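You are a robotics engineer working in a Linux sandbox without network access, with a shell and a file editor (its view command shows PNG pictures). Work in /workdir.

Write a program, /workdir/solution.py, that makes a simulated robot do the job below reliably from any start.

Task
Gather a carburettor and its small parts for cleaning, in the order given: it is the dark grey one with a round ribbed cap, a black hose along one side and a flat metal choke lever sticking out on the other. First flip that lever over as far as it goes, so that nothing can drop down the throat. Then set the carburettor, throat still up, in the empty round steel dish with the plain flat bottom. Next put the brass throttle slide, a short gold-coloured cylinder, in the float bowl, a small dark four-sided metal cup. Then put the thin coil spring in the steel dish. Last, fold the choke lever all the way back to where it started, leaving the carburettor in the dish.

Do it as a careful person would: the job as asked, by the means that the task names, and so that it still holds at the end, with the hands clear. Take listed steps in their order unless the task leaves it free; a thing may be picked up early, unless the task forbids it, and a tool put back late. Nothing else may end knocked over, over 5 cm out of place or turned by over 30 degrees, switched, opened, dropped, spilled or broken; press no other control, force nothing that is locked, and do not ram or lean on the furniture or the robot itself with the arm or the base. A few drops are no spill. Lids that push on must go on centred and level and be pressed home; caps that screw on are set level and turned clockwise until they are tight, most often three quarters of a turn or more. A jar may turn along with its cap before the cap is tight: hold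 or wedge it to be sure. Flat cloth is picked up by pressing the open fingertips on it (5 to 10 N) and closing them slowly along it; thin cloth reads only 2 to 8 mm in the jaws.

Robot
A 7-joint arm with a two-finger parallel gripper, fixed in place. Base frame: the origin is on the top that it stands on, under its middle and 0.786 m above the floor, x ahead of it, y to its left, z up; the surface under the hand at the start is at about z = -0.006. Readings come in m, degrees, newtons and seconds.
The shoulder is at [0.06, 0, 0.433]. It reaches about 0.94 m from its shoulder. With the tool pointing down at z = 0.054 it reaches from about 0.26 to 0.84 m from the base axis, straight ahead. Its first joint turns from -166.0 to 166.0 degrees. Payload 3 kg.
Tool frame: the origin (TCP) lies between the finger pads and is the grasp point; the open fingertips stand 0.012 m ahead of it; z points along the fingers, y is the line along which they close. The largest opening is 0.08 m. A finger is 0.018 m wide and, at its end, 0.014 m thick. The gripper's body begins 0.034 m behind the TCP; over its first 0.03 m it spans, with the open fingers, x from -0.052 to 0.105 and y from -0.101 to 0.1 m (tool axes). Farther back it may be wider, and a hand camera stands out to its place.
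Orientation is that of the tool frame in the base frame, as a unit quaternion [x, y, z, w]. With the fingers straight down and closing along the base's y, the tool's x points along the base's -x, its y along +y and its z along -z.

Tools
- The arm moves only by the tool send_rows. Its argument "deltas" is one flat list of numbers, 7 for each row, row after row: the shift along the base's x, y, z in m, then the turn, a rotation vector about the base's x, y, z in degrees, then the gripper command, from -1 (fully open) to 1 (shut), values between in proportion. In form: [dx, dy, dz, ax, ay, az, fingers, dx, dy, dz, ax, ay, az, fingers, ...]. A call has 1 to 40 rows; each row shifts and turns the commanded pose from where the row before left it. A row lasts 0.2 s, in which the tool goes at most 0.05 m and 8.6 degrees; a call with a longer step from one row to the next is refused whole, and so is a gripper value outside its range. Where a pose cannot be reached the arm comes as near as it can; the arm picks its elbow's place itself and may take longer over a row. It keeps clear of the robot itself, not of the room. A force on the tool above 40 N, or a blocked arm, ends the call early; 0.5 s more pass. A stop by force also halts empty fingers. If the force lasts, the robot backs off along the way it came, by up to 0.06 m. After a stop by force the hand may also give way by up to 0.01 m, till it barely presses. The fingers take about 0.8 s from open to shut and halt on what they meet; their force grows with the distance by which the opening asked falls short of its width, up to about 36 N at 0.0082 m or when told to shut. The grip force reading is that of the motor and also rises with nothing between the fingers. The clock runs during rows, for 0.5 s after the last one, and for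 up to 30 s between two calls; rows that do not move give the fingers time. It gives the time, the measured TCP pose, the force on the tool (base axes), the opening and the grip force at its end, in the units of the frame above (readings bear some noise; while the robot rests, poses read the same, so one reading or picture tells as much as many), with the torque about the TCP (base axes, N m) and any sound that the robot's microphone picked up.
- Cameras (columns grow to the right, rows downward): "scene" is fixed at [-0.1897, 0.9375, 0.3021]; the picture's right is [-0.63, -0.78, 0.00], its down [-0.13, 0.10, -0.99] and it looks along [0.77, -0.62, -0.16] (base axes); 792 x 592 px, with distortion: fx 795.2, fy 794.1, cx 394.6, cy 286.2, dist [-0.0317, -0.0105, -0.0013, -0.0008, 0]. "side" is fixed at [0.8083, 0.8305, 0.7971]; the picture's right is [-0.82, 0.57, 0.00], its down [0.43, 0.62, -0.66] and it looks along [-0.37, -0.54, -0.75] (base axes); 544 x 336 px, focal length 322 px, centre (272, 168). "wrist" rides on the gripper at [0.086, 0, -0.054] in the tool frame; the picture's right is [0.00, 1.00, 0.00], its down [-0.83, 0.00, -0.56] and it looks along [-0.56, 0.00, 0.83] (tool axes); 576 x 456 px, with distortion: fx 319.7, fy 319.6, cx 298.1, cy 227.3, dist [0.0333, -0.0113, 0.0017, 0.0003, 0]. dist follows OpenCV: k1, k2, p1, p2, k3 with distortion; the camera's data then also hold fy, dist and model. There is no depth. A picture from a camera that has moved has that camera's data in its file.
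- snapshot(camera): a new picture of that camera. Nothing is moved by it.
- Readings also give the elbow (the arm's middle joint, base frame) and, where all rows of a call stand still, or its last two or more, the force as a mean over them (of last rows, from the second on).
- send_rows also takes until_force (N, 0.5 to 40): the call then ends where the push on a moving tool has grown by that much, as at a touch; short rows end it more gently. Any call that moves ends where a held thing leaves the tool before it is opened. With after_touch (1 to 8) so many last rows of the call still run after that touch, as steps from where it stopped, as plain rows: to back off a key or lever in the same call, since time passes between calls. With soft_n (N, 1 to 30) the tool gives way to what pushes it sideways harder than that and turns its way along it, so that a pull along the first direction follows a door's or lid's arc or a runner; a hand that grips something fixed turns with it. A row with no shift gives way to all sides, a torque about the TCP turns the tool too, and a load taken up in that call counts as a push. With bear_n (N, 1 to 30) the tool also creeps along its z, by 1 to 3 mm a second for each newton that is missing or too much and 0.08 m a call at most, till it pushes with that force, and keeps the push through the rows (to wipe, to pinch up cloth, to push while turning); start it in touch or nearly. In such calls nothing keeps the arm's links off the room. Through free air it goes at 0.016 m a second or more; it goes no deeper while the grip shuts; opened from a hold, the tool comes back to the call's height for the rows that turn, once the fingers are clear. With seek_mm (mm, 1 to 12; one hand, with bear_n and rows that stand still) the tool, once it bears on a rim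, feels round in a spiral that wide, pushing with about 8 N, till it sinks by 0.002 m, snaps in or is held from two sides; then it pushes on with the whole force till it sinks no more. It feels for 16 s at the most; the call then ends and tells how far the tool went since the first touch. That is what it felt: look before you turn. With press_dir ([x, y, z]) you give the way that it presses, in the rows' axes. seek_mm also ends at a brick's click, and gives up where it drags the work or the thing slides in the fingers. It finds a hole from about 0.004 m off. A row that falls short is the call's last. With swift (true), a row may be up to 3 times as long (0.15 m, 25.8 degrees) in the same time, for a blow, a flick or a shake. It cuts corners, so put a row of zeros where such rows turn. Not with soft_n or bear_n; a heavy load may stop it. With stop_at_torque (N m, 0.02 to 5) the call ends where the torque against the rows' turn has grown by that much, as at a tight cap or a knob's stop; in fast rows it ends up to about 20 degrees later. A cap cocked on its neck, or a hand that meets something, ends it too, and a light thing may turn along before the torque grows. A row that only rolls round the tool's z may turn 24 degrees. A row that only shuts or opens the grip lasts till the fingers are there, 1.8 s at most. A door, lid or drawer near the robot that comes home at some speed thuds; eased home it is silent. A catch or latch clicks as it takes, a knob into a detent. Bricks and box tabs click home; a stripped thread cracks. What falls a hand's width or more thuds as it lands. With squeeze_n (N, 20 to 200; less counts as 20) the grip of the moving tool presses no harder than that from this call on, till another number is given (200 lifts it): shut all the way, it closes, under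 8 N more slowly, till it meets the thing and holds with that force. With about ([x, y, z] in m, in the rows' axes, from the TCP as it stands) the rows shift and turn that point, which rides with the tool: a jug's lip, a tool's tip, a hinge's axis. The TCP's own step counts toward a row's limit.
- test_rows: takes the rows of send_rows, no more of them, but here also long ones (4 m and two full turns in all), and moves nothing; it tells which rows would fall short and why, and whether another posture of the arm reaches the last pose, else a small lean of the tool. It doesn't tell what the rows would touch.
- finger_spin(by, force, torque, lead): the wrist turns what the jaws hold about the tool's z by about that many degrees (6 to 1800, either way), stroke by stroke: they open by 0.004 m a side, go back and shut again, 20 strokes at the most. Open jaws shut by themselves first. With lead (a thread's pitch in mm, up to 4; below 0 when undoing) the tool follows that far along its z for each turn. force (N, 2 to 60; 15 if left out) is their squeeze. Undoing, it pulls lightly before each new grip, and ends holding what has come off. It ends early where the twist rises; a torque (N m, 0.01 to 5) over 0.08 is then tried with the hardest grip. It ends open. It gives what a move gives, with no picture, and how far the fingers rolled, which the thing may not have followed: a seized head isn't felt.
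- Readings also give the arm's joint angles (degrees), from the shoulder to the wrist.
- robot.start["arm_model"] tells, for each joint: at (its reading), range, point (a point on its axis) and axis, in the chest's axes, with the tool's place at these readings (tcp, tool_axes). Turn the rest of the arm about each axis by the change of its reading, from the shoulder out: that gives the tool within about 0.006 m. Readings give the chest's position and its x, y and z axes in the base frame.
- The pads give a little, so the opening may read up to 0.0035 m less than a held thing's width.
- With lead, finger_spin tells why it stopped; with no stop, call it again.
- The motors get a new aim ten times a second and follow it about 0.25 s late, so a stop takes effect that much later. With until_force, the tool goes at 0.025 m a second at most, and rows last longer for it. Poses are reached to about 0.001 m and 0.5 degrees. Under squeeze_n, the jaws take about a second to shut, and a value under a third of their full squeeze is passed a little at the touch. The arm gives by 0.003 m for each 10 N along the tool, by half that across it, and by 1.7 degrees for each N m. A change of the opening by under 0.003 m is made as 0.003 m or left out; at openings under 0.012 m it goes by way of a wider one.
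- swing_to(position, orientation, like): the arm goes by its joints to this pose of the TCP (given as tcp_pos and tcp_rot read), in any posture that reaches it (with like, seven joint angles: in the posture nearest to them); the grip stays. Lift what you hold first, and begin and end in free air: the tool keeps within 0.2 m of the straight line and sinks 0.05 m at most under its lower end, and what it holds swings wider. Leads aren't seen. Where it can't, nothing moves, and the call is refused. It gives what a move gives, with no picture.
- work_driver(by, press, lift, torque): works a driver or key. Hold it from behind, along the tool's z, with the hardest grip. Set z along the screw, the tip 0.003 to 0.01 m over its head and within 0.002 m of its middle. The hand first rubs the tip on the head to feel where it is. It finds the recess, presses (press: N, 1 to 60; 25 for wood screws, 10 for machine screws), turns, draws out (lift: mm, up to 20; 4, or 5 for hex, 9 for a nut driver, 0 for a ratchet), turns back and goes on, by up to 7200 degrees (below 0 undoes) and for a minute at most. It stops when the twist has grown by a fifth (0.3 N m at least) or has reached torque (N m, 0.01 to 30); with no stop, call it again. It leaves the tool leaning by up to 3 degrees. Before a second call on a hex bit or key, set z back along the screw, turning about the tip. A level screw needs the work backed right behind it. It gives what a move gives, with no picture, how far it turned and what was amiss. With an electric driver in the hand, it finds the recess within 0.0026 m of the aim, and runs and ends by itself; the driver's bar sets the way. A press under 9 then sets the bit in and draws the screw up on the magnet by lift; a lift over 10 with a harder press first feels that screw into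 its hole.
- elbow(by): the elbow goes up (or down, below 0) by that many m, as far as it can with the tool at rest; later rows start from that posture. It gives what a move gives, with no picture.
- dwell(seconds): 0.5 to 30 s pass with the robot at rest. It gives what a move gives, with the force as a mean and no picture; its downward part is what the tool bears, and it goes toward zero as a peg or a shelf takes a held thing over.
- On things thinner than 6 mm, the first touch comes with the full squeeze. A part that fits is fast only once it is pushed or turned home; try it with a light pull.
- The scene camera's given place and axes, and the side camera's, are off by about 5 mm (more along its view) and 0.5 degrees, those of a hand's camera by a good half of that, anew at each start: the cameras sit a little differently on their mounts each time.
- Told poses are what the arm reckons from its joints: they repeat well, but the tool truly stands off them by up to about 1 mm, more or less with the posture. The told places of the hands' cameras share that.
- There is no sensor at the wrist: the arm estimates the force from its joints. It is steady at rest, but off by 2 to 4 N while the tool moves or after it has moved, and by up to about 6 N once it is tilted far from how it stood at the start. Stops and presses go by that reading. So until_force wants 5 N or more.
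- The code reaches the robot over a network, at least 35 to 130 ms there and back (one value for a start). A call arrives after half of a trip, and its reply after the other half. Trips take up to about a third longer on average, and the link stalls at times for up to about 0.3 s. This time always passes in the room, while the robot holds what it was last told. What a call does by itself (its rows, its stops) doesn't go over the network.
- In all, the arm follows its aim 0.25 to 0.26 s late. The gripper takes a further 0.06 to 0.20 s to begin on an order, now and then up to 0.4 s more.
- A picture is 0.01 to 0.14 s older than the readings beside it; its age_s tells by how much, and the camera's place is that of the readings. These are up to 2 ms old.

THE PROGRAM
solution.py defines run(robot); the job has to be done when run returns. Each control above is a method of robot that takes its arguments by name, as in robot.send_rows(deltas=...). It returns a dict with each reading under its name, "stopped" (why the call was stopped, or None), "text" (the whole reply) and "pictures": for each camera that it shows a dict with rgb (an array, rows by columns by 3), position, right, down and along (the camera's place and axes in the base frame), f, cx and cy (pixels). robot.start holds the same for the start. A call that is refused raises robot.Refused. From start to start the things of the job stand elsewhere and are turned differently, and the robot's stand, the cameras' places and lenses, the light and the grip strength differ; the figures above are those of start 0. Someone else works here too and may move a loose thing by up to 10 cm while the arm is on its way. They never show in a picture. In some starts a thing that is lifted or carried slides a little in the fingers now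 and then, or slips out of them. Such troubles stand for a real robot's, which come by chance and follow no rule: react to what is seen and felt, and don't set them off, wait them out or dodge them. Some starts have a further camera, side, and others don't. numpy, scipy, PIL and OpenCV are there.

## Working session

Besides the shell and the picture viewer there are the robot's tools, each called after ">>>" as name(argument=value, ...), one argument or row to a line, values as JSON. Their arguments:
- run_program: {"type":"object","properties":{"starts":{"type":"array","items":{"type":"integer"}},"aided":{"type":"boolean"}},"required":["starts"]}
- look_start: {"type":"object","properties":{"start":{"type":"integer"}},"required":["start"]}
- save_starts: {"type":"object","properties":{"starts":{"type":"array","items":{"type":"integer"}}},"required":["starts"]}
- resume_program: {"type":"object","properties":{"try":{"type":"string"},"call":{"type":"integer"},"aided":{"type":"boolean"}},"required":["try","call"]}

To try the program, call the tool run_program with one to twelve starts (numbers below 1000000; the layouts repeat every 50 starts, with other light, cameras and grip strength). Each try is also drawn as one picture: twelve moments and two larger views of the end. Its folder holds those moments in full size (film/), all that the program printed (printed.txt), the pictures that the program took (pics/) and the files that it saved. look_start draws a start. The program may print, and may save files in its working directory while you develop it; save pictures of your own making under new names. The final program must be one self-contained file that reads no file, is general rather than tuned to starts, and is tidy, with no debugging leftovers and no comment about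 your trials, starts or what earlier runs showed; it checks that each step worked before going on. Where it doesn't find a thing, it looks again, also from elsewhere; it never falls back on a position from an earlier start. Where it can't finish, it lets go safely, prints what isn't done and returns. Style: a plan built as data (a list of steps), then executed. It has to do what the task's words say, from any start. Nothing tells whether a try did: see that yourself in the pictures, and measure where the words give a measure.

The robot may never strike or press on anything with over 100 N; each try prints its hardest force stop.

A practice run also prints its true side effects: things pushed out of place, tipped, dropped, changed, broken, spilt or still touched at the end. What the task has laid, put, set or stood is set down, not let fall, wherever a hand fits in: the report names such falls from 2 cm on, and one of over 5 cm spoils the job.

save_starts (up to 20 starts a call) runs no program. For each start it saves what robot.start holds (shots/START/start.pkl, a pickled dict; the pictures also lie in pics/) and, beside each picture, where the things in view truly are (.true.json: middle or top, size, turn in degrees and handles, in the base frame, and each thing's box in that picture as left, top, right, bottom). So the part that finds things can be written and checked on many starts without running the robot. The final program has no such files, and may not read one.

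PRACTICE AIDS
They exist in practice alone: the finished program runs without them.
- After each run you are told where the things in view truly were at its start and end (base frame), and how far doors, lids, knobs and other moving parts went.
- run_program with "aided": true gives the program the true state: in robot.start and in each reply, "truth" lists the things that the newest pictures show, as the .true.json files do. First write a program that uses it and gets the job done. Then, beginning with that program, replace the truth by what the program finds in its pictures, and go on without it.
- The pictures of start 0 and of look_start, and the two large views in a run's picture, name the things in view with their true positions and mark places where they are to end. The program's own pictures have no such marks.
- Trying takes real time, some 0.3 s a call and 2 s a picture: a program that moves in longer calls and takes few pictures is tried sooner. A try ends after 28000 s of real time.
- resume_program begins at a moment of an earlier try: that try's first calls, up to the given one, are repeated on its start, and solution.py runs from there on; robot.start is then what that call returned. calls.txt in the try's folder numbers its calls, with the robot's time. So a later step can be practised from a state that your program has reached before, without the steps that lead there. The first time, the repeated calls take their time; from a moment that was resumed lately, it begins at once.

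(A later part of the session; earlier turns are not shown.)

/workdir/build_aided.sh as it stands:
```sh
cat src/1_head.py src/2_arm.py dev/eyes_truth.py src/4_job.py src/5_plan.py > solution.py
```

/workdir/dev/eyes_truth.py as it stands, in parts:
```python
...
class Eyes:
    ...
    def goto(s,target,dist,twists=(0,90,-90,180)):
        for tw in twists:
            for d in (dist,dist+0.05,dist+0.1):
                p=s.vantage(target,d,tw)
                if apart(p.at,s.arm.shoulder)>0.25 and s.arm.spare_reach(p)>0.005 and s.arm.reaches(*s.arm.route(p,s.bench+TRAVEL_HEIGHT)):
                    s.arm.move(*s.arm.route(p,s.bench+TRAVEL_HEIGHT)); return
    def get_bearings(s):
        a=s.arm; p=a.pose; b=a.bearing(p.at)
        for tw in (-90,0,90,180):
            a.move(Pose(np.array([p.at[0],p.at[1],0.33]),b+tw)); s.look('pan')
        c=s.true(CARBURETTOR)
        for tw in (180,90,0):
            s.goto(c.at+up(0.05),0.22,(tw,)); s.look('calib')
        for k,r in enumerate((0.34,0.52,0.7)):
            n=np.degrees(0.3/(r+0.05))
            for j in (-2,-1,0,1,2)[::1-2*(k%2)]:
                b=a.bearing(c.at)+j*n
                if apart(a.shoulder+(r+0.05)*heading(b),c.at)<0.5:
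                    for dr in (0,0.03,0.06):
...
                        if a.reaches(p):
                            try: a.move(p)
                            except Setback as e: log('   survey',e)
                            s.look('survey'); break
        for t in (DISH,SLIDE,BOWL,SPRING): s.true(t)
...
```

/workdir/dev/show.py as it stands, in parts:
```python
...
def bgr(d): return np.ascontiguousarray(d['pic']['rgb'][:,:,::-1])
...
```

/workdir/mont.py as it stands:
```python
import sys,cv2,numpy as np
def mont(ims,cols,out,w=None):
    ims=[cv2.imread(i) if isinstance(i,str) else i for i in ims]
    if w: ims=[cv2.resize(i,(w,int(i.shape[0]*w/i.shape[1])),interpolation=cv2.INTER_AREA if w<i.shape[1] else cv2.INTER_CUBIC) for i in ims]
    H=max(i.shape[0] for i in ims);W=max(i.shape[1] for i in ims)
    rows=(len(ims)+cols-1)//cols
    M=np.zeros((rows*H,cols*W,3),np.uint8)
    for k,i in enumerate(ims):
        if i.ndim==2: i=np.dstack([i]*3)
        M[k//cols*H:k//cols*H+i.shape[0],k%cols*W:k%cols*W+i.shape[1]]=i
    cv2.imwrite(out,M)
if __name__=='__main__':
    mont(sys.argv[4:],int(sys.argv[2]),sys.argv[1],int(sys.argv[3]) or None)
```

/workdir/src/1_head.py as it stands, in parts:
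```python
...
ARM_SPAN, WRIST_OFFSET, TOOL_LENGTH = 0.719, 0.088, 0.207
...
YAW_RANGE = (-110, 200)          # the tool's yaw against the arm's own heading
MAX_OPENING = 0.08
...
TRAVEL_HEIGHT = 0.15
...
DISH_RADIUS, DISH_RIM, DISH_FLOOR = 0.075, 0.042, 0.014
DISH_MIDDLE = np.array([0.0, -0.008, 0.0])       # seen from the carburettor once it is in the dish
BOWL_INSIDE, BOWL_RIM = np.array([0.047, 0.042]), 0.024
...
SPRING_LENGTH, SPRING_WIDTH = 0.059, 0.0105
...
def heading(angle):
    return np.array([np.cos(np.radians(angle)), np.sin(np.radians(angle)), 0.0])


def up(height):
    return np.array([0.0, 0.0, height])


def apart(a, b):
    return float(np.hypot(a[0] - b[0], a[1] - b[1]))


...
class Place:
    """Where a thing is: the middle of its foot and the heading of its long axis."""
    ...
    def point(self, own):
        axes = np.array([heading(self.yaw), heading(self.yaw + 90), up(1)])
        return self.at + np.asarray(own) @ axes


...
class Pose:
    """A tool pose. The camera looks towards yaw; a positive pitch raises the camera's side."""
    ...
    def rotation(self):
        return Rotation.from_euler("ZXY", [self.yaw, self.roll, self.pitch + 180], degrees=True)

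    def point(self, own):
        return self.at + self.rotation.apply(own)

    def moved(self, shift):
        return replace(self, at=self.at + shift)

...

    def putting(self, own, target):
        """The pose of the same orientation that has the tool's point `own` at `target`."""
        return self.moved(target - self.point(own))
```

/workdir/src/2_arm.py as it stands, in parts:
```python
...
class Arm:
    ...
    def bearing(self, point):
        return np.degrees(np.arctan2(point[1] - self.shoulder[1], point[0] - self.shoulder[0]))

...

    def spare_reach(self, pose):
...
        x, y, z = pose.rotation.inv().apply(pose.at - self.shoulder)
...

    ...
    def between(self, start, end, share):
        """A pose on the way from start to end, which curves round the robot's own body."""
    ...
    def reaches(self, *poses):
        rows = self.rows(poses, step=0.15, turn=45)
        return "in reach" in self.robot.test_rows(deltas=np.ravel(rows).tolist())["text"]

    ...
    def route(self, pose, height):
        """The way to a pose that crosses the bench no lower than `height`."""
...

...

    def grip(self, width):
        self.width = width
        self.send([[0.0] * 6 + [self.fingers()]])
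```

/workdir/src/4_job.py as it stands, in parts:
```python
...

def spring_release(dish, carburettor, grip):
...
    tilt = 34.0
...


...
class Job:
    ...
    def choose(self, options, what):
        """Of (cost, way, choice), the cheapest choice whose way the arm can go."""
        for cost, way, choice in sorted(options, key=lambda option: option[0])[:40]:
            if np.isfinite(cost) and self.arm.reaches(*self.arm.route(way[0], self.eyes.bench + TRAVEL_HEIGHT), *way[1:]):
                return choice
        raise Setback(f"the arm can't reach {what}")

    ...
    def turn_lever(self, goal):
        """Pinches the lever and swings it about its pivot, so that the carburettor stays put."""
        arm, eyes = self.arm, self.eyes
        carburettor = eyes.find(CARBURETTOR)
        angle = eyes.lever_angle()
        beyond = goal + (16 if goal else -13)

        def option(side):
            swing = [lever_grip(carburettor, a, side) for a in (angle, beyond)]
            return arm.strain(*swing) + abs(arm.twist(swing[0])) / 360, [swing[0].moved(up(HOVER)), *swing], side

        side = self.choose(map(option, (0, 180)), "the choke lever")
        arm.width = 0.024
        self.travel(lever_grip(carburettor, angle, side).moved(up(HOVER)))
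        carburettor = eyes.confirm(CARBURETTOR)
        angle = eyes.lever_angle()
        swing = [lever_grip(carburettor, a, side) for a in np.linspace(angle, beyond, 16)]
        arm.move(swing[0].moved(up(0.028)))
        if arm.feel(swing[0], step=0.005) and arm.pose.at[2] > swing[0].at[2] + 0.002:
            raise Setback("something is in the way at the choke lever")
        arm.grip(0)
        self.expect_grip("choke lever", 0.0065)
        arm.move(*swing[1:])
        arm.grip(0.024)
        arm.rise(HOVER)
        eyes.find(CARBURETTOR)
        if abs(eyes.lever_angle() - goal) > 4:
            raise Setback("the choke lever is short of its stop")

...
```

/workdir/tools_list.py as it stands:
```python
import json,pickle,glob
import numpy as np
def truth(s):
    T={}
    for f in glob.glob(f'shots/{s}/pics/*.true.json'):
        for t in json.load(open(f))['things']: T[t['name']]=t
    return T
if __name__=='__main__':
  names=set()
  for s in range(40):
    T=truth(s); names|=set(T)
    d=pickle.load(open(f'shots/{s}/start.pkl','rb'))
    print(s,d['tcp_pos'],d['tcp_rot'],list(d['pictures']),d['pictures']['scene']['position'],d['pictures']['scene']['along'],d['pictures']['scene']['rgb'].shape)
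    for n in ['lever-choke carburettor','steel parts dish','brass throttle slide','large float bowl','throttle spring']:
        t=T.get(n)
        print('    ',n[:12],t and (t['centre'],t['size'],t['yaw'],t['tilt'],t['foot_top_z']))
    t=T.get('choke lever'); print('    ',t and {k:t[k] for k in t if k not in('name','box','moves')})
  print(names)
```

```bash
cd /workdir && python3 - <<'E'
def sub(f,a,b):
    s=open(f).read(); assert a in s,(f,a); open(f,'w').write(s.replace(a,b))
sub('src/1_head.py','np.array([-0.001, 0.009, 0.0]) ','np.array([0.0, -0.008, 0.0])   ')
sub('src/1_head.py','YAW_RANGE =','ARM_FOLDED = 0.235               # shoulder to wrist where the arm begins to meet itself\nEASY_RADII = (0.38, 0.62)        # from the shoulder, where the tool turns freely\nYAW_RANGE =')
sub('src/4_job.py','''def spring_release(dish, carburettor, grip):
    """The pose that stands the spring's free end on the dish's floor, beside the hose."""
    tilt = 32.0
    pose = Pose(np.zeros(3), carburettor.yaw, grip.pose.pitch - tilt)
    rise = SPRING_LENGTH / 2 * np.sin(np.radians(tilt)) + SPRING_WIDTH / 2
    return pose.putting(grip.middle, Place(dish.at, carburettor.yaw).point([0.0, 0.048, DISH_FLOOR + rise]))''',
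'''def spring_release(dish, carburettor, grip):
    """The pose that stands the spring's free end on the dish's floor, on the lever's side."""
    tilt = 34.0
    pose = Pose(np.zeros(3), carburettor.yaw - 3, grip.pose.pitch - tilt, 5.0)
    rise = SPRING_LENGTH / 2 * np.sin(np.radians(tilt)) + SPRING_WIDTH / 2 * np.cos(np.radians(tilt))
    return pose.putting(grip.middle, Place(dish.at, carburettor.yaw).point([-0.004, -0.05, DISH_FLOOR + rise]))''')
sub('src/4_job.py','(10 if goal else -10)','(16 if goal else -13)')
sub('src/2_arm.py','''    def spare_reach(self, pose):
        x, y, z = pose.rotation.inv().apply(pose.at - self.shoulder)
        return ARM_SPAN - np.hypot(np.hypot(x, y) - WRIST_OFFSET, z - TOOL_LENGTH)''',
'''    def spare_reach(self, pose):
        """How far the arm is from being stretched out or folded up."""
        x, y, z = pose.rotation.inv().apply(pose.at - self.shoulder)
        span = np.hypot(np.hypot(x, y) - WRIST_OFFSET, z - TOOL_LENGTH)
        return min(ARM_SPAN - span, span - ARM_FOLDED)''')
sub('src/2_arm.py','''        ends = [self.pose, pose]
        return [end.moved(up(height - end.at[2])) for end in ends if end.at[2] < height - 0.002] + [pose]''',
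'''        start, end = (one.moved(up(max(0.0, height - one.at[2]))) for one in (self.pose, pose))
        way = [start, end, pose]
        spare = [self.spare_reach(self.between(start, end, share)) for share in np.linspace(0, 1, 12)]
        if min(spare) < min(spare[0], spare[-1], 0.02) - 0.001:
            way[1:1] = [self.eased(start), self.eased(end)]
        return [b for a, b in zip([self.pose] + way, way) if b is pose or not a.is_near(b)]

    def eased(self, pose):
        radius = apart(pose.at, self.shoulder)
        return pose.moved((np.clip(radius, *EASY_RADII) - radius) * heading(self.bearing(pose.at)))''')
sub('src/1_head.py','''    def putting(''','''    def is_near(self, other):
        turn = np.degrees((self.rotation * other.rotation.inv()).magnitude())
        return np.linalg.norm(self.at - other.at) < 0.002 and turn < 1

    def putting(''')
sub('src/4_job.py','self.arm.reaches(*way):','self.arm.reaches(*self.arm.route(way[0], self.eyes.bench + TRAVEL_HEIGHT), *way[1:]):')
sub('dev/eyes_truth.py','(0.29,0.5,0.7)','(0.34,0.52,0.7)')
sub('dev/eyes_truth.py','s.arm.reaches(p):\n                    s.arm.move','s.arm.reaches(*s.arm.route(p,s.bench+TRAVEL_HEIGHT)):\n                    s.arm.move')
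sub('dev/eyes_truth.py',"p=Pose(a.shoulder*[1,1,0]+(r+dr)*heading(b)+up(0.25),b)","p=Pose(a.shoulder*[1,1,0]+(r+dr)*heading(b)+up(0.22),b,20)")
E
sh build_aided.sh
cat >> dev/show.py <<'E'
def L(f):
    d=pickle.load(open(f,'rb')); d['file']=f
    if 'png' in d['pic']: d['pic']['rgb']=cv2.imdecode(d['pic'].pop('png'),1)
    return d
def load(pat): return [L(f) for f in sorted(glob.glob(pat))]
E
python3 - <<'E'
import sys; sys.path.insert(0,'/workdir/dev')
from show import *
ds=load('/workdir/runs/008_start20/s*survey.pkl')
mont([bgr(d) for d in ds[:9]],3,'/workdir/v/a.png')
E
```

```text
(no output)
```

View /workdir/v/a.png

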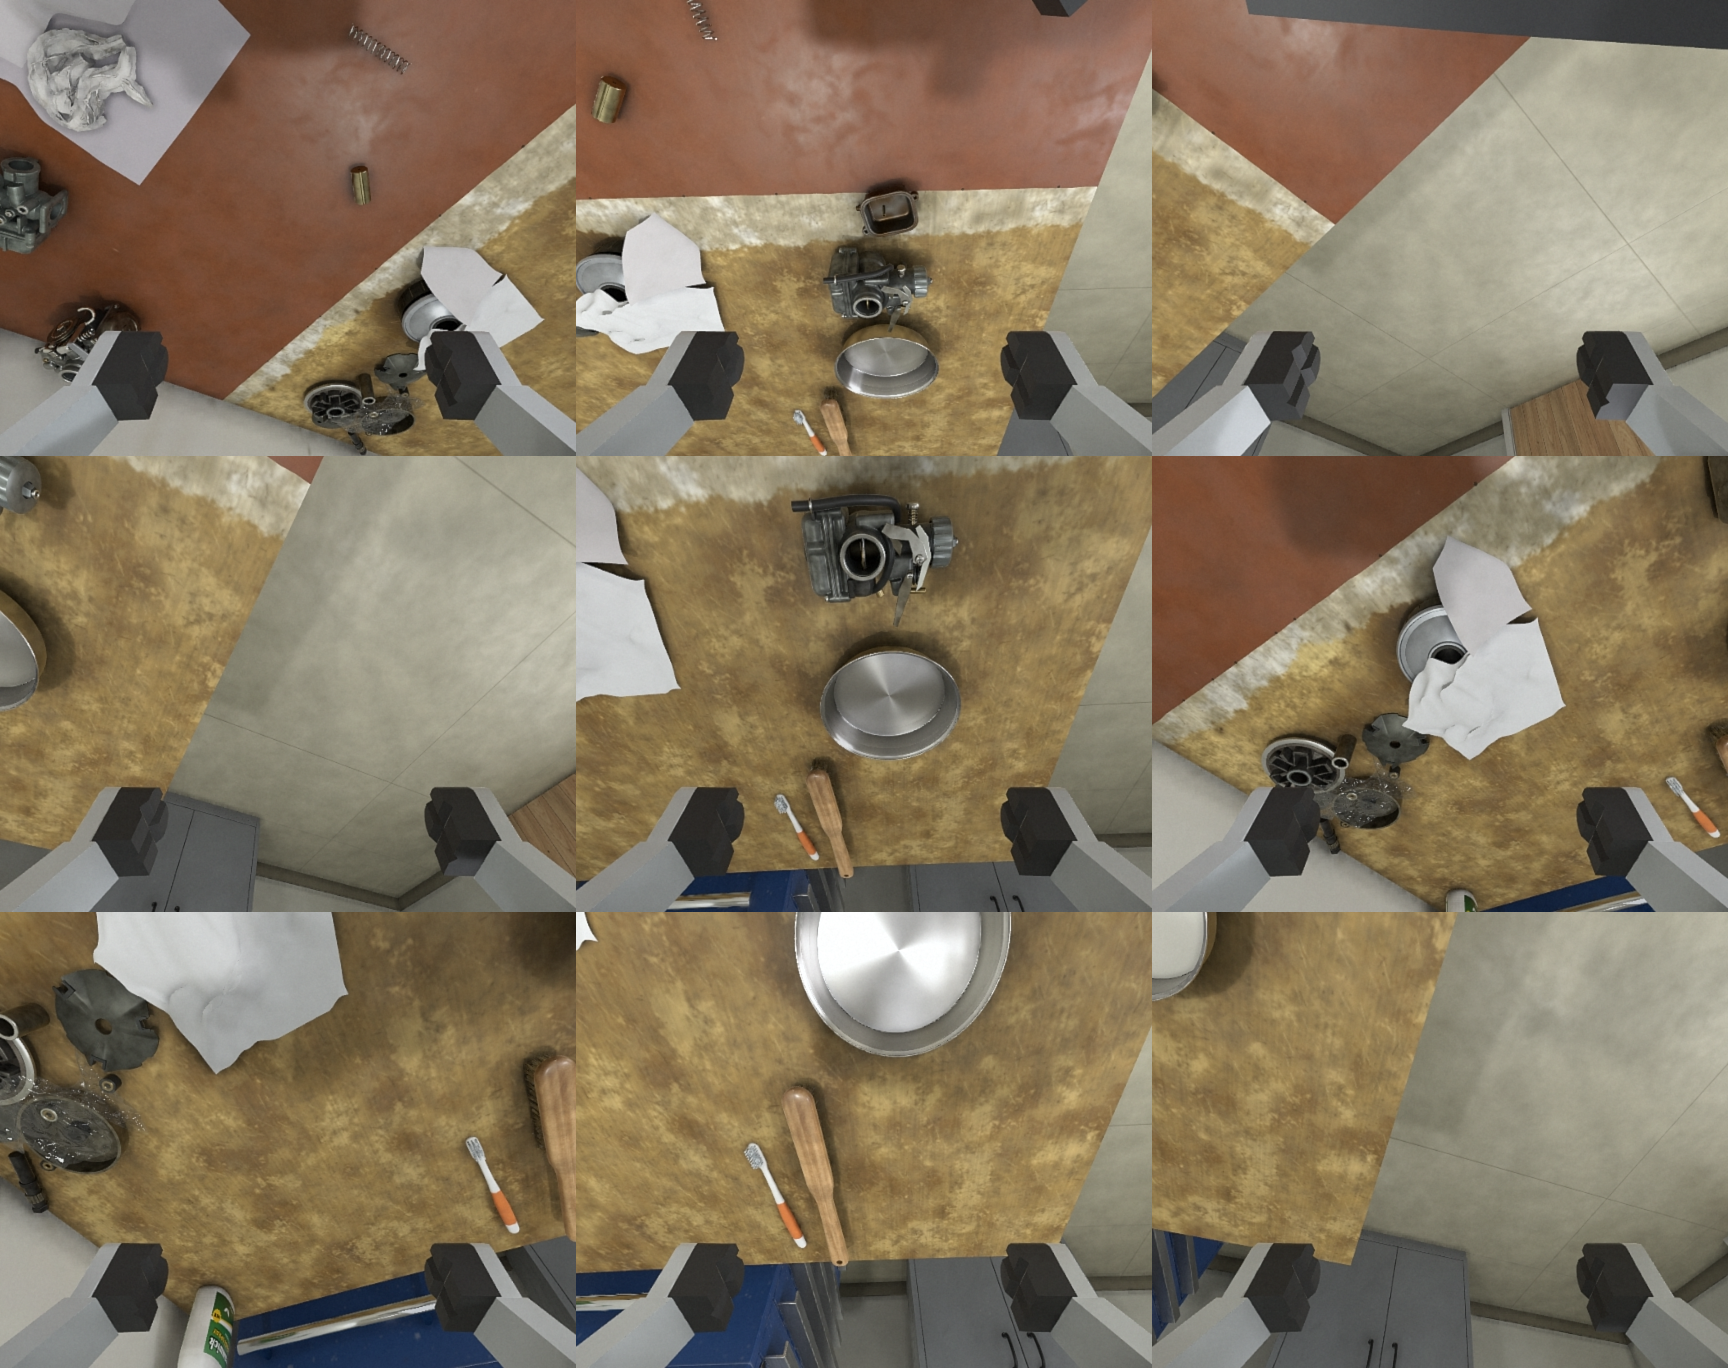

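>>> run_program(
  starts=[32,25,16,0],
  aided=true,
)

```text
start 32: the program ran to its end; ended at 166 s after 142 calls; force stops 0; side effects: none; picture: runs/010_start32/film.png
truly, at the start (base frame, m): choke lever middle [0.282, 0.394, 0.05], turned to 0.0 degrees (shut 0.0, open 50.0); lever-choke carburettor middle [0.256, 0.426, 0.028], turned 97.0 degrees; steel parts dish middle [0.477, 0.06, 0.013], turned -162.0 degrees; brass throttle slide middle [0.283, 0.642, 0.001], turned 90.0 degrees; large float bowl middle [0.368, 0.627, 0.004], turned -156.0 degrees; throttle spring middle [0.232, 0.804, -0.002], turned 11.0 degrees; paper offcut middle [0.007, 0.441, 0.016], its own corners [[0.05, 0.398, 0.009], [0.007, 0.489, -0.008], [-0.015, 0.474, 0.012], [-0.014, 0.398, 0.05]], 100% lying open; clutch pulley middle [-0.04, 0.398, 0.014], turned 97.0 degrees; white wrapping paper middle [-0.03, 0.313, 0.012], its own corners [[0.046, 0.254, -0.008], [0.052, 0.382, -0.001], [-0.087, 0.388, 0.034], [-0.096, 0.228, -0.001]], 100% lying open; choke plate middle [0.25, 0.429, 0.049], turned to 0.0 degrees (shut 0.0, open 85.0); variator ramp plate middle [-0.167, 0.303, -0.001], turned 105.0 degrees; idle screw middle [0.284, 0.46, 0.032], turned to 0.0 degrees (shut 0.0, open 720.0); steel pulley bush middle [-0.223, 0.33, 0.012], turned 97.0 degrees; black roller weight middle [-0.2, 0.254, -0.001], turned 177.0 degrees; ribbed carburettor cap middle [0.312, 0.435, 0.024], turned 97.0 degrees; clear plastic wrapper middle [-0.26, 0.244, 0.011], its own corners [[-0.2, 0.189, -0.002], [-0.217, 0.303, -0.007], [-0.356, 0.276, 0.0], [-0.307, 0.189, 0.017]], 100% lying open
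truly, at the end (base frame, m): choke lever middle [0.501, 0.041, 0.064], turned to 0.0 degrees (shut 0.0, open 50.0); lever-choke carburettor middle [0.477, 0.074, 0.042], turned 95.0 degrees; steel parts dish middle [0.477, 0.06, 0.013], turned -162.0 degrees; brass throttle slide middle [0.369, 0.627, 0.004], turned -155.0 degrees; large float bowl middle [0.368, 0.627, 0.004], turned -156.0 degrees; throttle spring middle [0.484, 0.011, 0.011], turned -171.0 degrees; choke plate middle [0.47, 0.077, 0.063], turned to 0.0 degrees (shut 0.0, open 85.0); idle screw middle [0.506, 0.106, 0.046], turned to 0.0 degrees (shut 0.0, open 720.0); ribbed carburettor cap middle [0.532, 0.08, 0.038], turned 95.0 degrees; wire brush middle [0.221, 0.019, 0.012], turned 100.0 degrees; small cleaning brush middle [0.161, -0.029, 0.001], turned 105.0 degrees
truly, parts that move: choke lever turns from 0 (shut) to 50 (open) degrees: 0 at the start, 0 to 50 on the way, 0 at the end; choke plate turns from 0 (shut) to 85 (open) degrees: 0 at the start, 0 to 85 on the way, 0 at the end; idle screw turns from 0 (shut) to 720 (open) degrees: 0 at the start, 0 to 0 on the way, 0 at the end; slide in the throat slides from 0 (shut) to 1 (open) mm: 0 at the start, 0 to 0 on the way, 0 at the end

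start 25: the program ran to its end; ended at 156 s after 144 calls; force stops 0; side effects: none; picture: runs/010_start25/film.png
truly, at the start (base frame, m): choke lever middle [0.331, 0.331, 0.052], turned to 0.0 degrees (shut 0.0, open 50.0); lever-choke carburettor middle [0.309, 0.365, 0.031], turned 90.0 degrees; steel parts dish middle [0.315, 0.218, 0.016], turned -18.0 degrees; brass throttle slide middle [0.11, 0.686, 0.003], turned -180.0 degrees; large float bowl middle [0.488, 0.498, 0.007], turned 120.0 degrees; throttle spring middle [0.194, 0.732, 0.0], turned -5.0 degrees; choke plate middle [0.303, 0.369, 0.052], turned to 0.0 degrees (shut 0.0, open 85.0); idle screw middle [0.341, 0.396, 0.035], turned to 0.0 degrees (shut 0.0, open 720.0); ribbed carburettor cap middle [0.365, 0.368, 0.027], turned 90.0 degrees; slide in the throat middle [0.313, 0.369, 0.027], slid to 0.0 (shut 0.0, open 0.001); paper offcut middle [0.063, 0.41, 0.019], its own corners [[0.101, 0.362, 0.011], [0.069, 0.457, -0.005], [0.045, 0.445, 0.015], [0.037, 0.369, 0.052]], 100% lying open; white wrapping paper middle [0.012, 0.286, 0.015], its own corners [[0.08, 0.219, -0.005], [0.101, 0.346, 0.001], [-0.036, 0.368, 0.036], [-0.064, 0.21, 0.001]], 100% lying open; wire brush middle [0.226, -0.035, 0.015], turned 93.0 degrees; clutch pulley middle [0.012, 0.372, 0.016], turned 90.0 degrees
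truly, at the end (base frame, m): choke lever middle [0.335, 0.195, 0.066], turned to 0.0 degrees (shut 0.0, open 50.0); lever-choke carburettor middle [0.316, 0.23, 0.045], turned 87.0 degrees; steel parts dish middle [0.315, 0.218, 0.016], turned -18.0 degrees; brass throttle slide middle [0.487, 0.498, 0.006], turned 120.0 degrees; large float bowl middle [0.488, 0.498, 0.007], turned 120.0 degrees; throttle spring middle [0.324, 0.172, 0.014], turned -166.0 degrees; choke plate middle [0.309, 0.235, 0.066], turned to 0.0 degrees (shut 0.0, open 85.0); idle screw middle [0.349, 0.258, 0.049], turned to 0.0 degrees (shut 0.0, open 720.0); ribbed carburettor cap middle [0.372, 0.229, 0.041], turned 87.0 degrees; wire brush middle [0.226, -0.035, 0.015], turned 93.0 degrees; paper offcut middle [0.063, 0.41, 0.019], its own corners [[0.101, 0.362, 0.011], [0.069, 0.457, -0.005], [0.045, 0.445, 0.015], [0.037, 0.369, 0.052]], 100% lying open; white wrapping paper middle [0.012, 0.286, 0.015], its own corners [[0.08, 0.219, -0.005], [0.101, 0.346, 0.001], [-0.036, 0.368, 0.036], [-0.064, 0.21, 0.001]], 100% lying open; small cleaning brush middle [0.161, -0.075, 0.003], turned 98.0 degrees; clutch pulley middle [0.012, 0.372, 0.016], turned 90.0 degrees
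truly, parts that move: choke lever turns from 0 (shut) to 50 (open) degrees: 0 at the start, 0 to 50 on the way, 0 at the end; choke plate turns from 0 (shut) to 85 (open) degrees: 0 at the start, 0 to 85 on the way, 0 at the end; idle screw turns from 0 (shut) to 720 (open) degrees: 0 at the start, 0 to 0 on the way, 0 at the end; slide in the throat slides from 0 (shut) to 1 (open) mm: 0 at the start, 0 to 0 on the way, 0 at the end

start 16: the program ran to its end; ended at 162 s after 142 calls; force stops 0; side effects: none; picture: runs/010_start16/film.png
truly, at the start (base frame, m): choke lever middle [0.466, -0.046, 0.049], turned to 0.0 degrees (shut 0.0, open 50.0); lever-choke carburettor middle [0.48, -0.008, 0.028], turned 38.0 degrees; steel parts dish middle [0.375, -0.088, 0.013], turned 36.0 degrees; brass throttle slide middle [0.681, 0.309, 0.001], turned -120.0 degrees; large float bowl middle [0.682, 0.032, 0.004], turned -123.0 degrees; throttle spring middle [0.37, 0.411, -0.002], turned 74.0 degrees; paper offcut middle [0.363, 0.214, 0.016], its own corners [[0.348, 0.155, 0.008], [0.404, 0.238, -0.008], [0.38, 0.25, 0.012], [0.316, 0.21, 0.05]], 100% lying open; clutch pulley middle [0.302, 0.231, 0.014], turned 38.0 degrees; white wrapping paper middle [0.234, 0.178, 0.012], its own corners [[0.223, 0.084, -0.008], [0.336, 0.145, -0.001], [0.269, 0.266, 0.034], [0.127, 0.192, -0.001]], 100% lying open; steel pulley bush middle [0.149, 0.352, 0.012], turned 38.0 degrees; variator ramp plate middle [0.155, 0.291, -0.001], turned 46.0 degrees; black roller weight middle [0.096, 0.294, -0.001], turned 118.0 degrees; variator pulley middle [0.103, 0.414, 0.006], turned 50.0 degrees; idle screw middle [0.523, -0.014, 0.032], turned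 to 0.0 degrees (shut 0.0, open 720.0); clear plastic wrapper middle [0.057, 0.34, 0.011], its own corners [[0.04, 0.26, -0.002], [0.129, 0.333, -0.008], [0.034, 0.438, 0.0], [-0.015, 0.351, 0.017]], 100% lying open; crumpled tissue middle [0.673, 0.509, 0.001]
truly, at the end (base frame, m): choke lever middle [0.372, -0.117, 0.063], turned to 0.0 degrees (shut 0.0, open 50.0); lever-choke carburettor middle [0.387, -0.079, 0.042], turned 36.0 degrees; steel parts dish middle [0.376, -0.087, 0.013], turned 34.0 degrees; brass throttle slide middle [0.684, 0.03, 0.004], turned -124.0 degrees; large float bowl middle [0.682, 0.032, 0.004], turned -123.0 degrees; throttle spring middle [0.347, -0.11, 0.011], turned -38.0 degrees; choke plate middle [0.386, -0.072, 0.063], turned to 0.0 degrees (shut 0.0, open 85.0); idle screw middle [0.43, -0.087, 0.046], turned to 0.0 degrees (shut 0.0, open 720.0); ribbed carburettor cap middle [0.421, -0.124, 0.038], turned 36.0 degrees; wire brush middle [0.113, -0.188, 0.012], turned 41.0 degrees; paper offcut middle [0.363, 0.214, 0.016], its own corners [[0.348, 0.155, 0.008], [0.404, 0.238, -0.008], [0.38, 0.25, 0.012], [0.316, 0.21, 0.05]], 100% lying open; white wrapping paper middle [0.234, 0.178, 0.012], its own corners [[0.223, 0.084, -0.008], [0.336, 0.145, -0.001], [0.269, 0.266, 0.034], [0.127, 0.192, -0.001]], 100% lying open; clutch pulley middle [0.302, 0.231, 0.014], turned 38.0 degrees; small cleaning brush middle [0.041, -0.162, 0.001], turned 46.0 degrees
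truly, parts that move: choke lever turns from 0 (shut) to 50 (open) degrees: 0 at the start, 0 to 50 on the way, 0 at the end; idle screw turns from 0 (shut) to 720 (open) degrees: 0 at the start, 0 to 0 on the way, 0 at the end; choke plate turns from 0 (shut) to 85 (open) degrees: 0 at the start, 0 to 85 on the way, 0 at the end; slide in the throat slides from 0 (shut) to 1 (open) mm: 0 at the start, 0 to 0 on the way, 0 at the end; throttle drum turns from 0 (shut) to 75 (open) degrees: -0 at the start, -0 to -0 on the way, -0 at the end

start 0: the program ran to its end; ended at 188 s after 146 calls; force stops 1, the hardest at 68 N; side effects: slide spring was dropped, not set down; throttle spring was let fall 10 cm into its place; picture: runs/010_start0/film.png
truly, at the start (base frame, m): choke lever middle [0.492, 0.343, 0.051], turned to 0.0 degrees (shut 0.0, open 50.0); lever-choke carburettor middle [0.48, 0.304, 0.03], turned -139.0 degrees; steel parts dish middle [0.533, 0.599, 0.015], turned 42.0 degrees; brass throttle slide middle [0.374, 0.003, 0.002], turned 132.0 degrees; large float bowl middle [0.335, 0.126, 0.006], turned -69.0 degrees; throttle spring middle [0.488, 0.184, -0.001], turned 120.0 degrees; cover screw middle [0.382, -0.33, 0.041], turned -128.0 degrees; crumpled tissue middle [0.313, -0.222, 0.003]; paper offcut middle [0.608, 0.089, 0.018], its own corners [[0.619, 0.148, 0.01], [0.568, 0.062, -0.006], [0.592, 0.052, 0.014], [0.655, 0.095, 0.051]], 100% lying open; black valve cover middle [0.368, -0.336, 0.044], turned -128.0 degrees; valve diaphragm middle [0.368, -0.337, 0.038]; flat paper towel middle [0.291, -0.194, -0.006], its own corners [[0.314, -0.073, -0.006], [0.156, -0.172, -0.006], [0.278, -0.297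, 0.003], [0.417, -0.228, -0.006]], 100% lying open; small carburettor middle [0.403, -0.343, 0.017], turned -128.0 degrees; clutch pulley middle [0.67, 0.075, 0.015], turned -139.0 degrees; long paper towel middle [0.221, -0.191, -0.005], its own corners [[0.216, -0.071, -0.006], [0.133, -0.126, -0.006], [0.257, -0.284, -0.004], [0.284, -0.168, -0.004]], 100% lying open; throttle drum middle [0.568, -0.395, 0.032], turned to -0.0 degrees (shut 0.0, open 75.0)
truly, at the end (base frame, m): choke lever middle [0.516, 0.641, 0.065], turned to 50.0 degrees (shut 0.0, open 50.0); lever-choke carburettor middle [0.528, 0.592, 0.044], turned -128.0 degrees; steel parts dish middle [0.533, 0.599, 0.015], turned 42.0 degrees; brass throttle slide middle [0.336, 0.125, 0.005], turned -69.0 degrees; large float bowl middle [0.335, 0.126, 0.006], turned -69.0 degrees; throttle spring middle [0.563, 0.62, 0.013], turned 160.0 degrees; choke plate middle [0.531, 0.585, 0.065], turned to 85.0 degrees (shut 0.0, open 85.0); idle screw middle [0.485, 0.587, 0.048], turned to 0.0 degrees (shut 0.0, open 720.0); ribbed carburettor cap middle [0.482, 0.624, 0.04], turned -128.0 degrees; wire brush middle [0.837, 0.503, 0.014], turned -136.0 degrees; small cleaning brush middle [0.91, 0.48, 0.002], turned -131.0 degrees
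truly, parts that move: choke lever turns from 0 (shut) to 50 (open) degrees: 0 at the start, 0 to 50 on the way, 50 at the end; throttle drum turns from 0 (shut) to 75 (open) degrees: -0 at the start, -0 to -0 on the way, -0 at the end; idle screw turns from 0 (shut) to 720 (open) degrees: 0 at the start, 0 to 0 on the way, 0 at the end; choke plate turns from 0 (shut) to 85 (open) degrees: 0 at the start, 0 to 85 on the way, 85 at the end; slide in the throat slides from 0 (shut) to 1 (open) mm: 0 at the start, 0 to 0 on the way, 0 at the end
put the spring in the steel dish: the arm fell short of a pose
put the spring in the steel dish: the arm fell short of a pose
put the spring in the steel dish: a move was stopped (stopped in row 4: the force on the tool passed its limit at 68 N (the readings are from after the stop); the commanded pose is now the measured one)
Not done: put the spring in the steel dish; fold the choke lever back
```

```bash
cd /workdir && awk '/throttle spring/{f=1} f' runs/010_start0/log.txt | cut -c1-330 | head -22; for s in 32 25 16; do awk '/throttle spring/{f=1} f' runs/010_start$s/log.txt | cut -c1-120 | sed -n '6,10p'; done
```

```text
        ~ throttle spring [0.489, 0.184, 0.03] 120.0 0 [0.024, 0.035] None
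t146.1 n30  [0.5692, 0.5986, 0.1441] ypr 121 1 5 F[-0.4, 0.6, -2.2] o0.0095 q7 -76.3  ['out of reach, approached as far as the arm can: row 27 (row 27: the arm is stretched; short by 0.004 m and 1.0 degrees)']
        ~ throttle spring [0.576, 0.584, 0.123] -61.0 32 [0.103, 0.143] None
t147.0 n1  [0.5685, 0.5997, 0.1441] ypr 121 1 5 F[0.1, 1.0, -1.9] o0.0215 q7 -76.2  
        ~ throttle spring [0.622, 0.527, 0.005] 96.0 131 [-0.003, 0.013] None
t148.2 n3  [0.5679, 0.5992, 0.2235] ypr 121 1 5 F[0.6, 0.1, -1.1] o0.0215 q7 -77.2  
        ~ throttle spring [0.63, 0.527, -0.001] 94.0 54 [-0.008, 0.006] None
t151.2 n11  [0.6029, 0.5013, 0.1423] ypr 43 0 0 F[1.4, 0.3, -0.8] o0.08 q7 -15.8  
t156.7 n23  [0.6325, 0.5041, 0.0995] ypr -66 32 -0 F[-0.4, -1.6, -1.0] o0.0297 q7 65.4  
t158.0 n3  [0.6329, 0.5033, 0.0255] ypr -66 32 0 F[2.1, -0.1, -0.1] o0.0297 q7 65.4  
t161.0 n12 feel [0.6317, 0.5032, 0.009] ypr -66 32 -0 F[1.1, 0.7, 1.5] o0.0297 q7 65.8 stopped in row 12: the force on the tool changed by as much  
   bench felt -0.0
t161.8 n1  [0.6317, 0.5033, 0.0091] ypr -66 32 -0 F[1.0, 0.7, 1.0] o0.0297 q7 65.8  
t162.8 n1  [0.6318, 0.5033, 0.0092] ypr -66 32 -0 F[1.1, 0.3, 1.4] o0.0092 q7 65.8  
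        ~ throttle spring [0.621, 0.527, -0.001] 114.0 52 [-0.008, 0.006] None
t163.8 n2  [0.6314, 0.503, 0.0391] ypr -66 32 -0 F[0.0, -0.1, 0.3] o0.0092 q7 65.1  
        ~ throttle spring [0.621, 0.527, 0.029] 114.0 52 [0.021, 0.036] None
t172.6 n39  [0.5399, 0.622, 0.145] ypr 138 -2 5 F[0.6, 1.1, -2.3] o0.0092 q7 -88.0  ['out of reach, approached as far as the arm can: row 38 (row 38: the arm is stretched; short by 0.03 m and 0.0 degrees)']
        ~ throttle spring [0.551, 0.609, 0.121] -45.0 64 [0.099, 0.144] None
t173.6 n1  [0.54, 0.6218, 0.1447] ypr 138 -2 5 F[0.6, 1.0, -2.4] o0.0213 q7 -88.0  
        ~ throttle spring [0.562, 0.62, 0.013] 160.0 123 [0.006, 0.02] None
t174.8 n3  [0.5398, 0.6222, 0.2246] ypr 138 -2 5 F[-0.1, 1.1, -0.7] o0.0213 q7 -88.2  
t141.1 n1  [0.5019, 0.0121, 0.1087] ypr 14 -2 5 F[-1.2, 0.4, 1.4] o0.009 q7 -57.4  
        ~ throttle spring [0.483, 0.009, 0.084] -169.0 34 [0.063, 0.105] None
t144.2 n13 feel [0.5026, 0.0128, 0.05] ypr 14 -2 5 F[0.1, 0.3, 3.4] o0.0092 q7 -68.6  
        ~ throttle spring [0.483, 0.01, 0.026] -169.0 31 [0.006, 0.046] None
t145.3 n1  [0.5015, 0.0121, 0.0488] ypr 14 -2 5 F[-1.2, 0.5, 2.3] o0.0151 q7 -68.9  
t135.9 n12 feel [0.3342, 0.1677, 0.0521] ypr 7 -2 5 F[0.6, -0.2, 1.3] o0.0094 q7 -60.0  
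        ~ throttle spring [0.32, 0.168, 0.031] -176.0 34 [0.01, 0.052] None
t136.9 n1  [0.334, 0.1676, 0.0519] ypr 7 -2 5 F[0.5, -0.2, 1.3] o0.0153 q7 -60.0  
        ~ throttle spring [0.324, 0.172, 0.014] -166.0 18 [0.007, 0.021] None
t138.4 n5  [0.3341, 0.1675, 0.1419] ypr 7 -2 5 F[-0.7, -1.1, 0.6] o0.0153 q7 -40.9  
t139.4 n13 feel [0.347, -0.1326, 0.0489] ypr -46 -2 5 F[-0.4, -1.9, 0.6] o0.0095 q7 -53.9  
        ~ throttle spring [0.339, -0.121, 0.027] -50.0 34 [0.006, 0.049] None
t140.6 n1  [0.3469, -0.1327, 0.0489] ypr -46 -2 5 F[-0.1, -2.0, 0.4] o0.0154 q7 -53.9  
        ~ throttle spring [0.347, -0.112, 0.011] -36.0 54 [0.004, 0.019] None
t142.2 n5  [0.3463, -0.1332, 0.1385] ypr -46 -2 5 F[0.9, -1.7, -0.8] o0.0154 q7 -44.9  
```

```bash
cd /workdir && python3 - <<'E'
import sys; sys.path.insert(0,'/workdir/dev')
from show import *
ims=[]
for r in ('008_start5','010_start0','010_start16'):
    for tag in ('confirm_dish','confirm_slide','confirm_bowl','confirm_spring'):
        ims.append(bgr(L(sorted(glob.glob(f'/workdir/runs/{r}/s*{tag}.pkl'))[0])))
    ims.append(bgr(L(sorted(glob.glob(f'/workdir/runs/{r}/s*find_bowl.pkl'))[-1])))
mont(ims,5,'/workdir/v/a.png',400)
from tools_list import truth
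import os; os.chdir('/workdir')
N=['steel parts dish','brass throttle slide','large float bowl','throttle spring']
P={n:[] for n in N}; O={}
for s in range(40):
    T=truth(s); c=T['lever-choke carburettor']; a=np.radians(c['yaw']-90); R=np.array([[np.cos(a),np.sin(a)],[-np.sin(a),np.cos(a)]])
    for n,t in T.items():
        q=R@(np.array(t['centre'][:2])-c['centre'][:2])
        (P if n in N else O).setdefault(n,[]).append(q)
    O.setdefault('BASE',[]).append(R@(-np.array(c['centre'][:2])))
for n in N: print(n,np.round(np.min(P[n],0),2),np.round(np.max(P[n],0),2))
print({n[:14]:np.round(np.median(v,0),2).tolist() for n,v in O.items() if np.linalg.norm(np.median(v,0))<0.62 and np.linalg.norm(np.median(v,0))>0.1})
print(sorted(set(map(tuple,np.round(O['BASE'],1).tolist()))))
E
```

```text
steel parts dish [-0.03 -0.41] [ 0.19 -0.12]
brass throttle slide [-0.29 -0.1 ] [0.14 0.36]
large float bowl [-0.04 -0.03] [0.21 0.38]
throttle spring [-0.42  0.01] [0.06 0.38]
{'crumpled tissu': [-0.29, 0.47], 'paper offcut': [-0.25, 0.05], 'flat paper tow': [-0.25, 0.47], 'clutch pulley': [-0.3, 0.01], 'long paper tow': [-0.2, 0.52], 'BASE': [-0.32, -0.38], 'wire brush': [-0.09, -0.4], 'white wrapping': [-0.3, -0.08], 'variator ramp ': [-0.44, -0.07], 'steel pulley b': [-0.49, -0.04], 'black roller w': [-0.47, -0.12], 'clear plastic ': [-0.53, -0.12], 'variator pulle': [-0.56, -0.04], 'clutch bell': [-0.55, -0.14], 'small cleaning': [-0.15, -0.44], 'steel roller w': [-0.55, -0.11]}
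[(-0.4, -0.4), (-0.3, -0.4), (-0.3, -0.3), (0.1, 0.5), (0.1, 0.6)]
```

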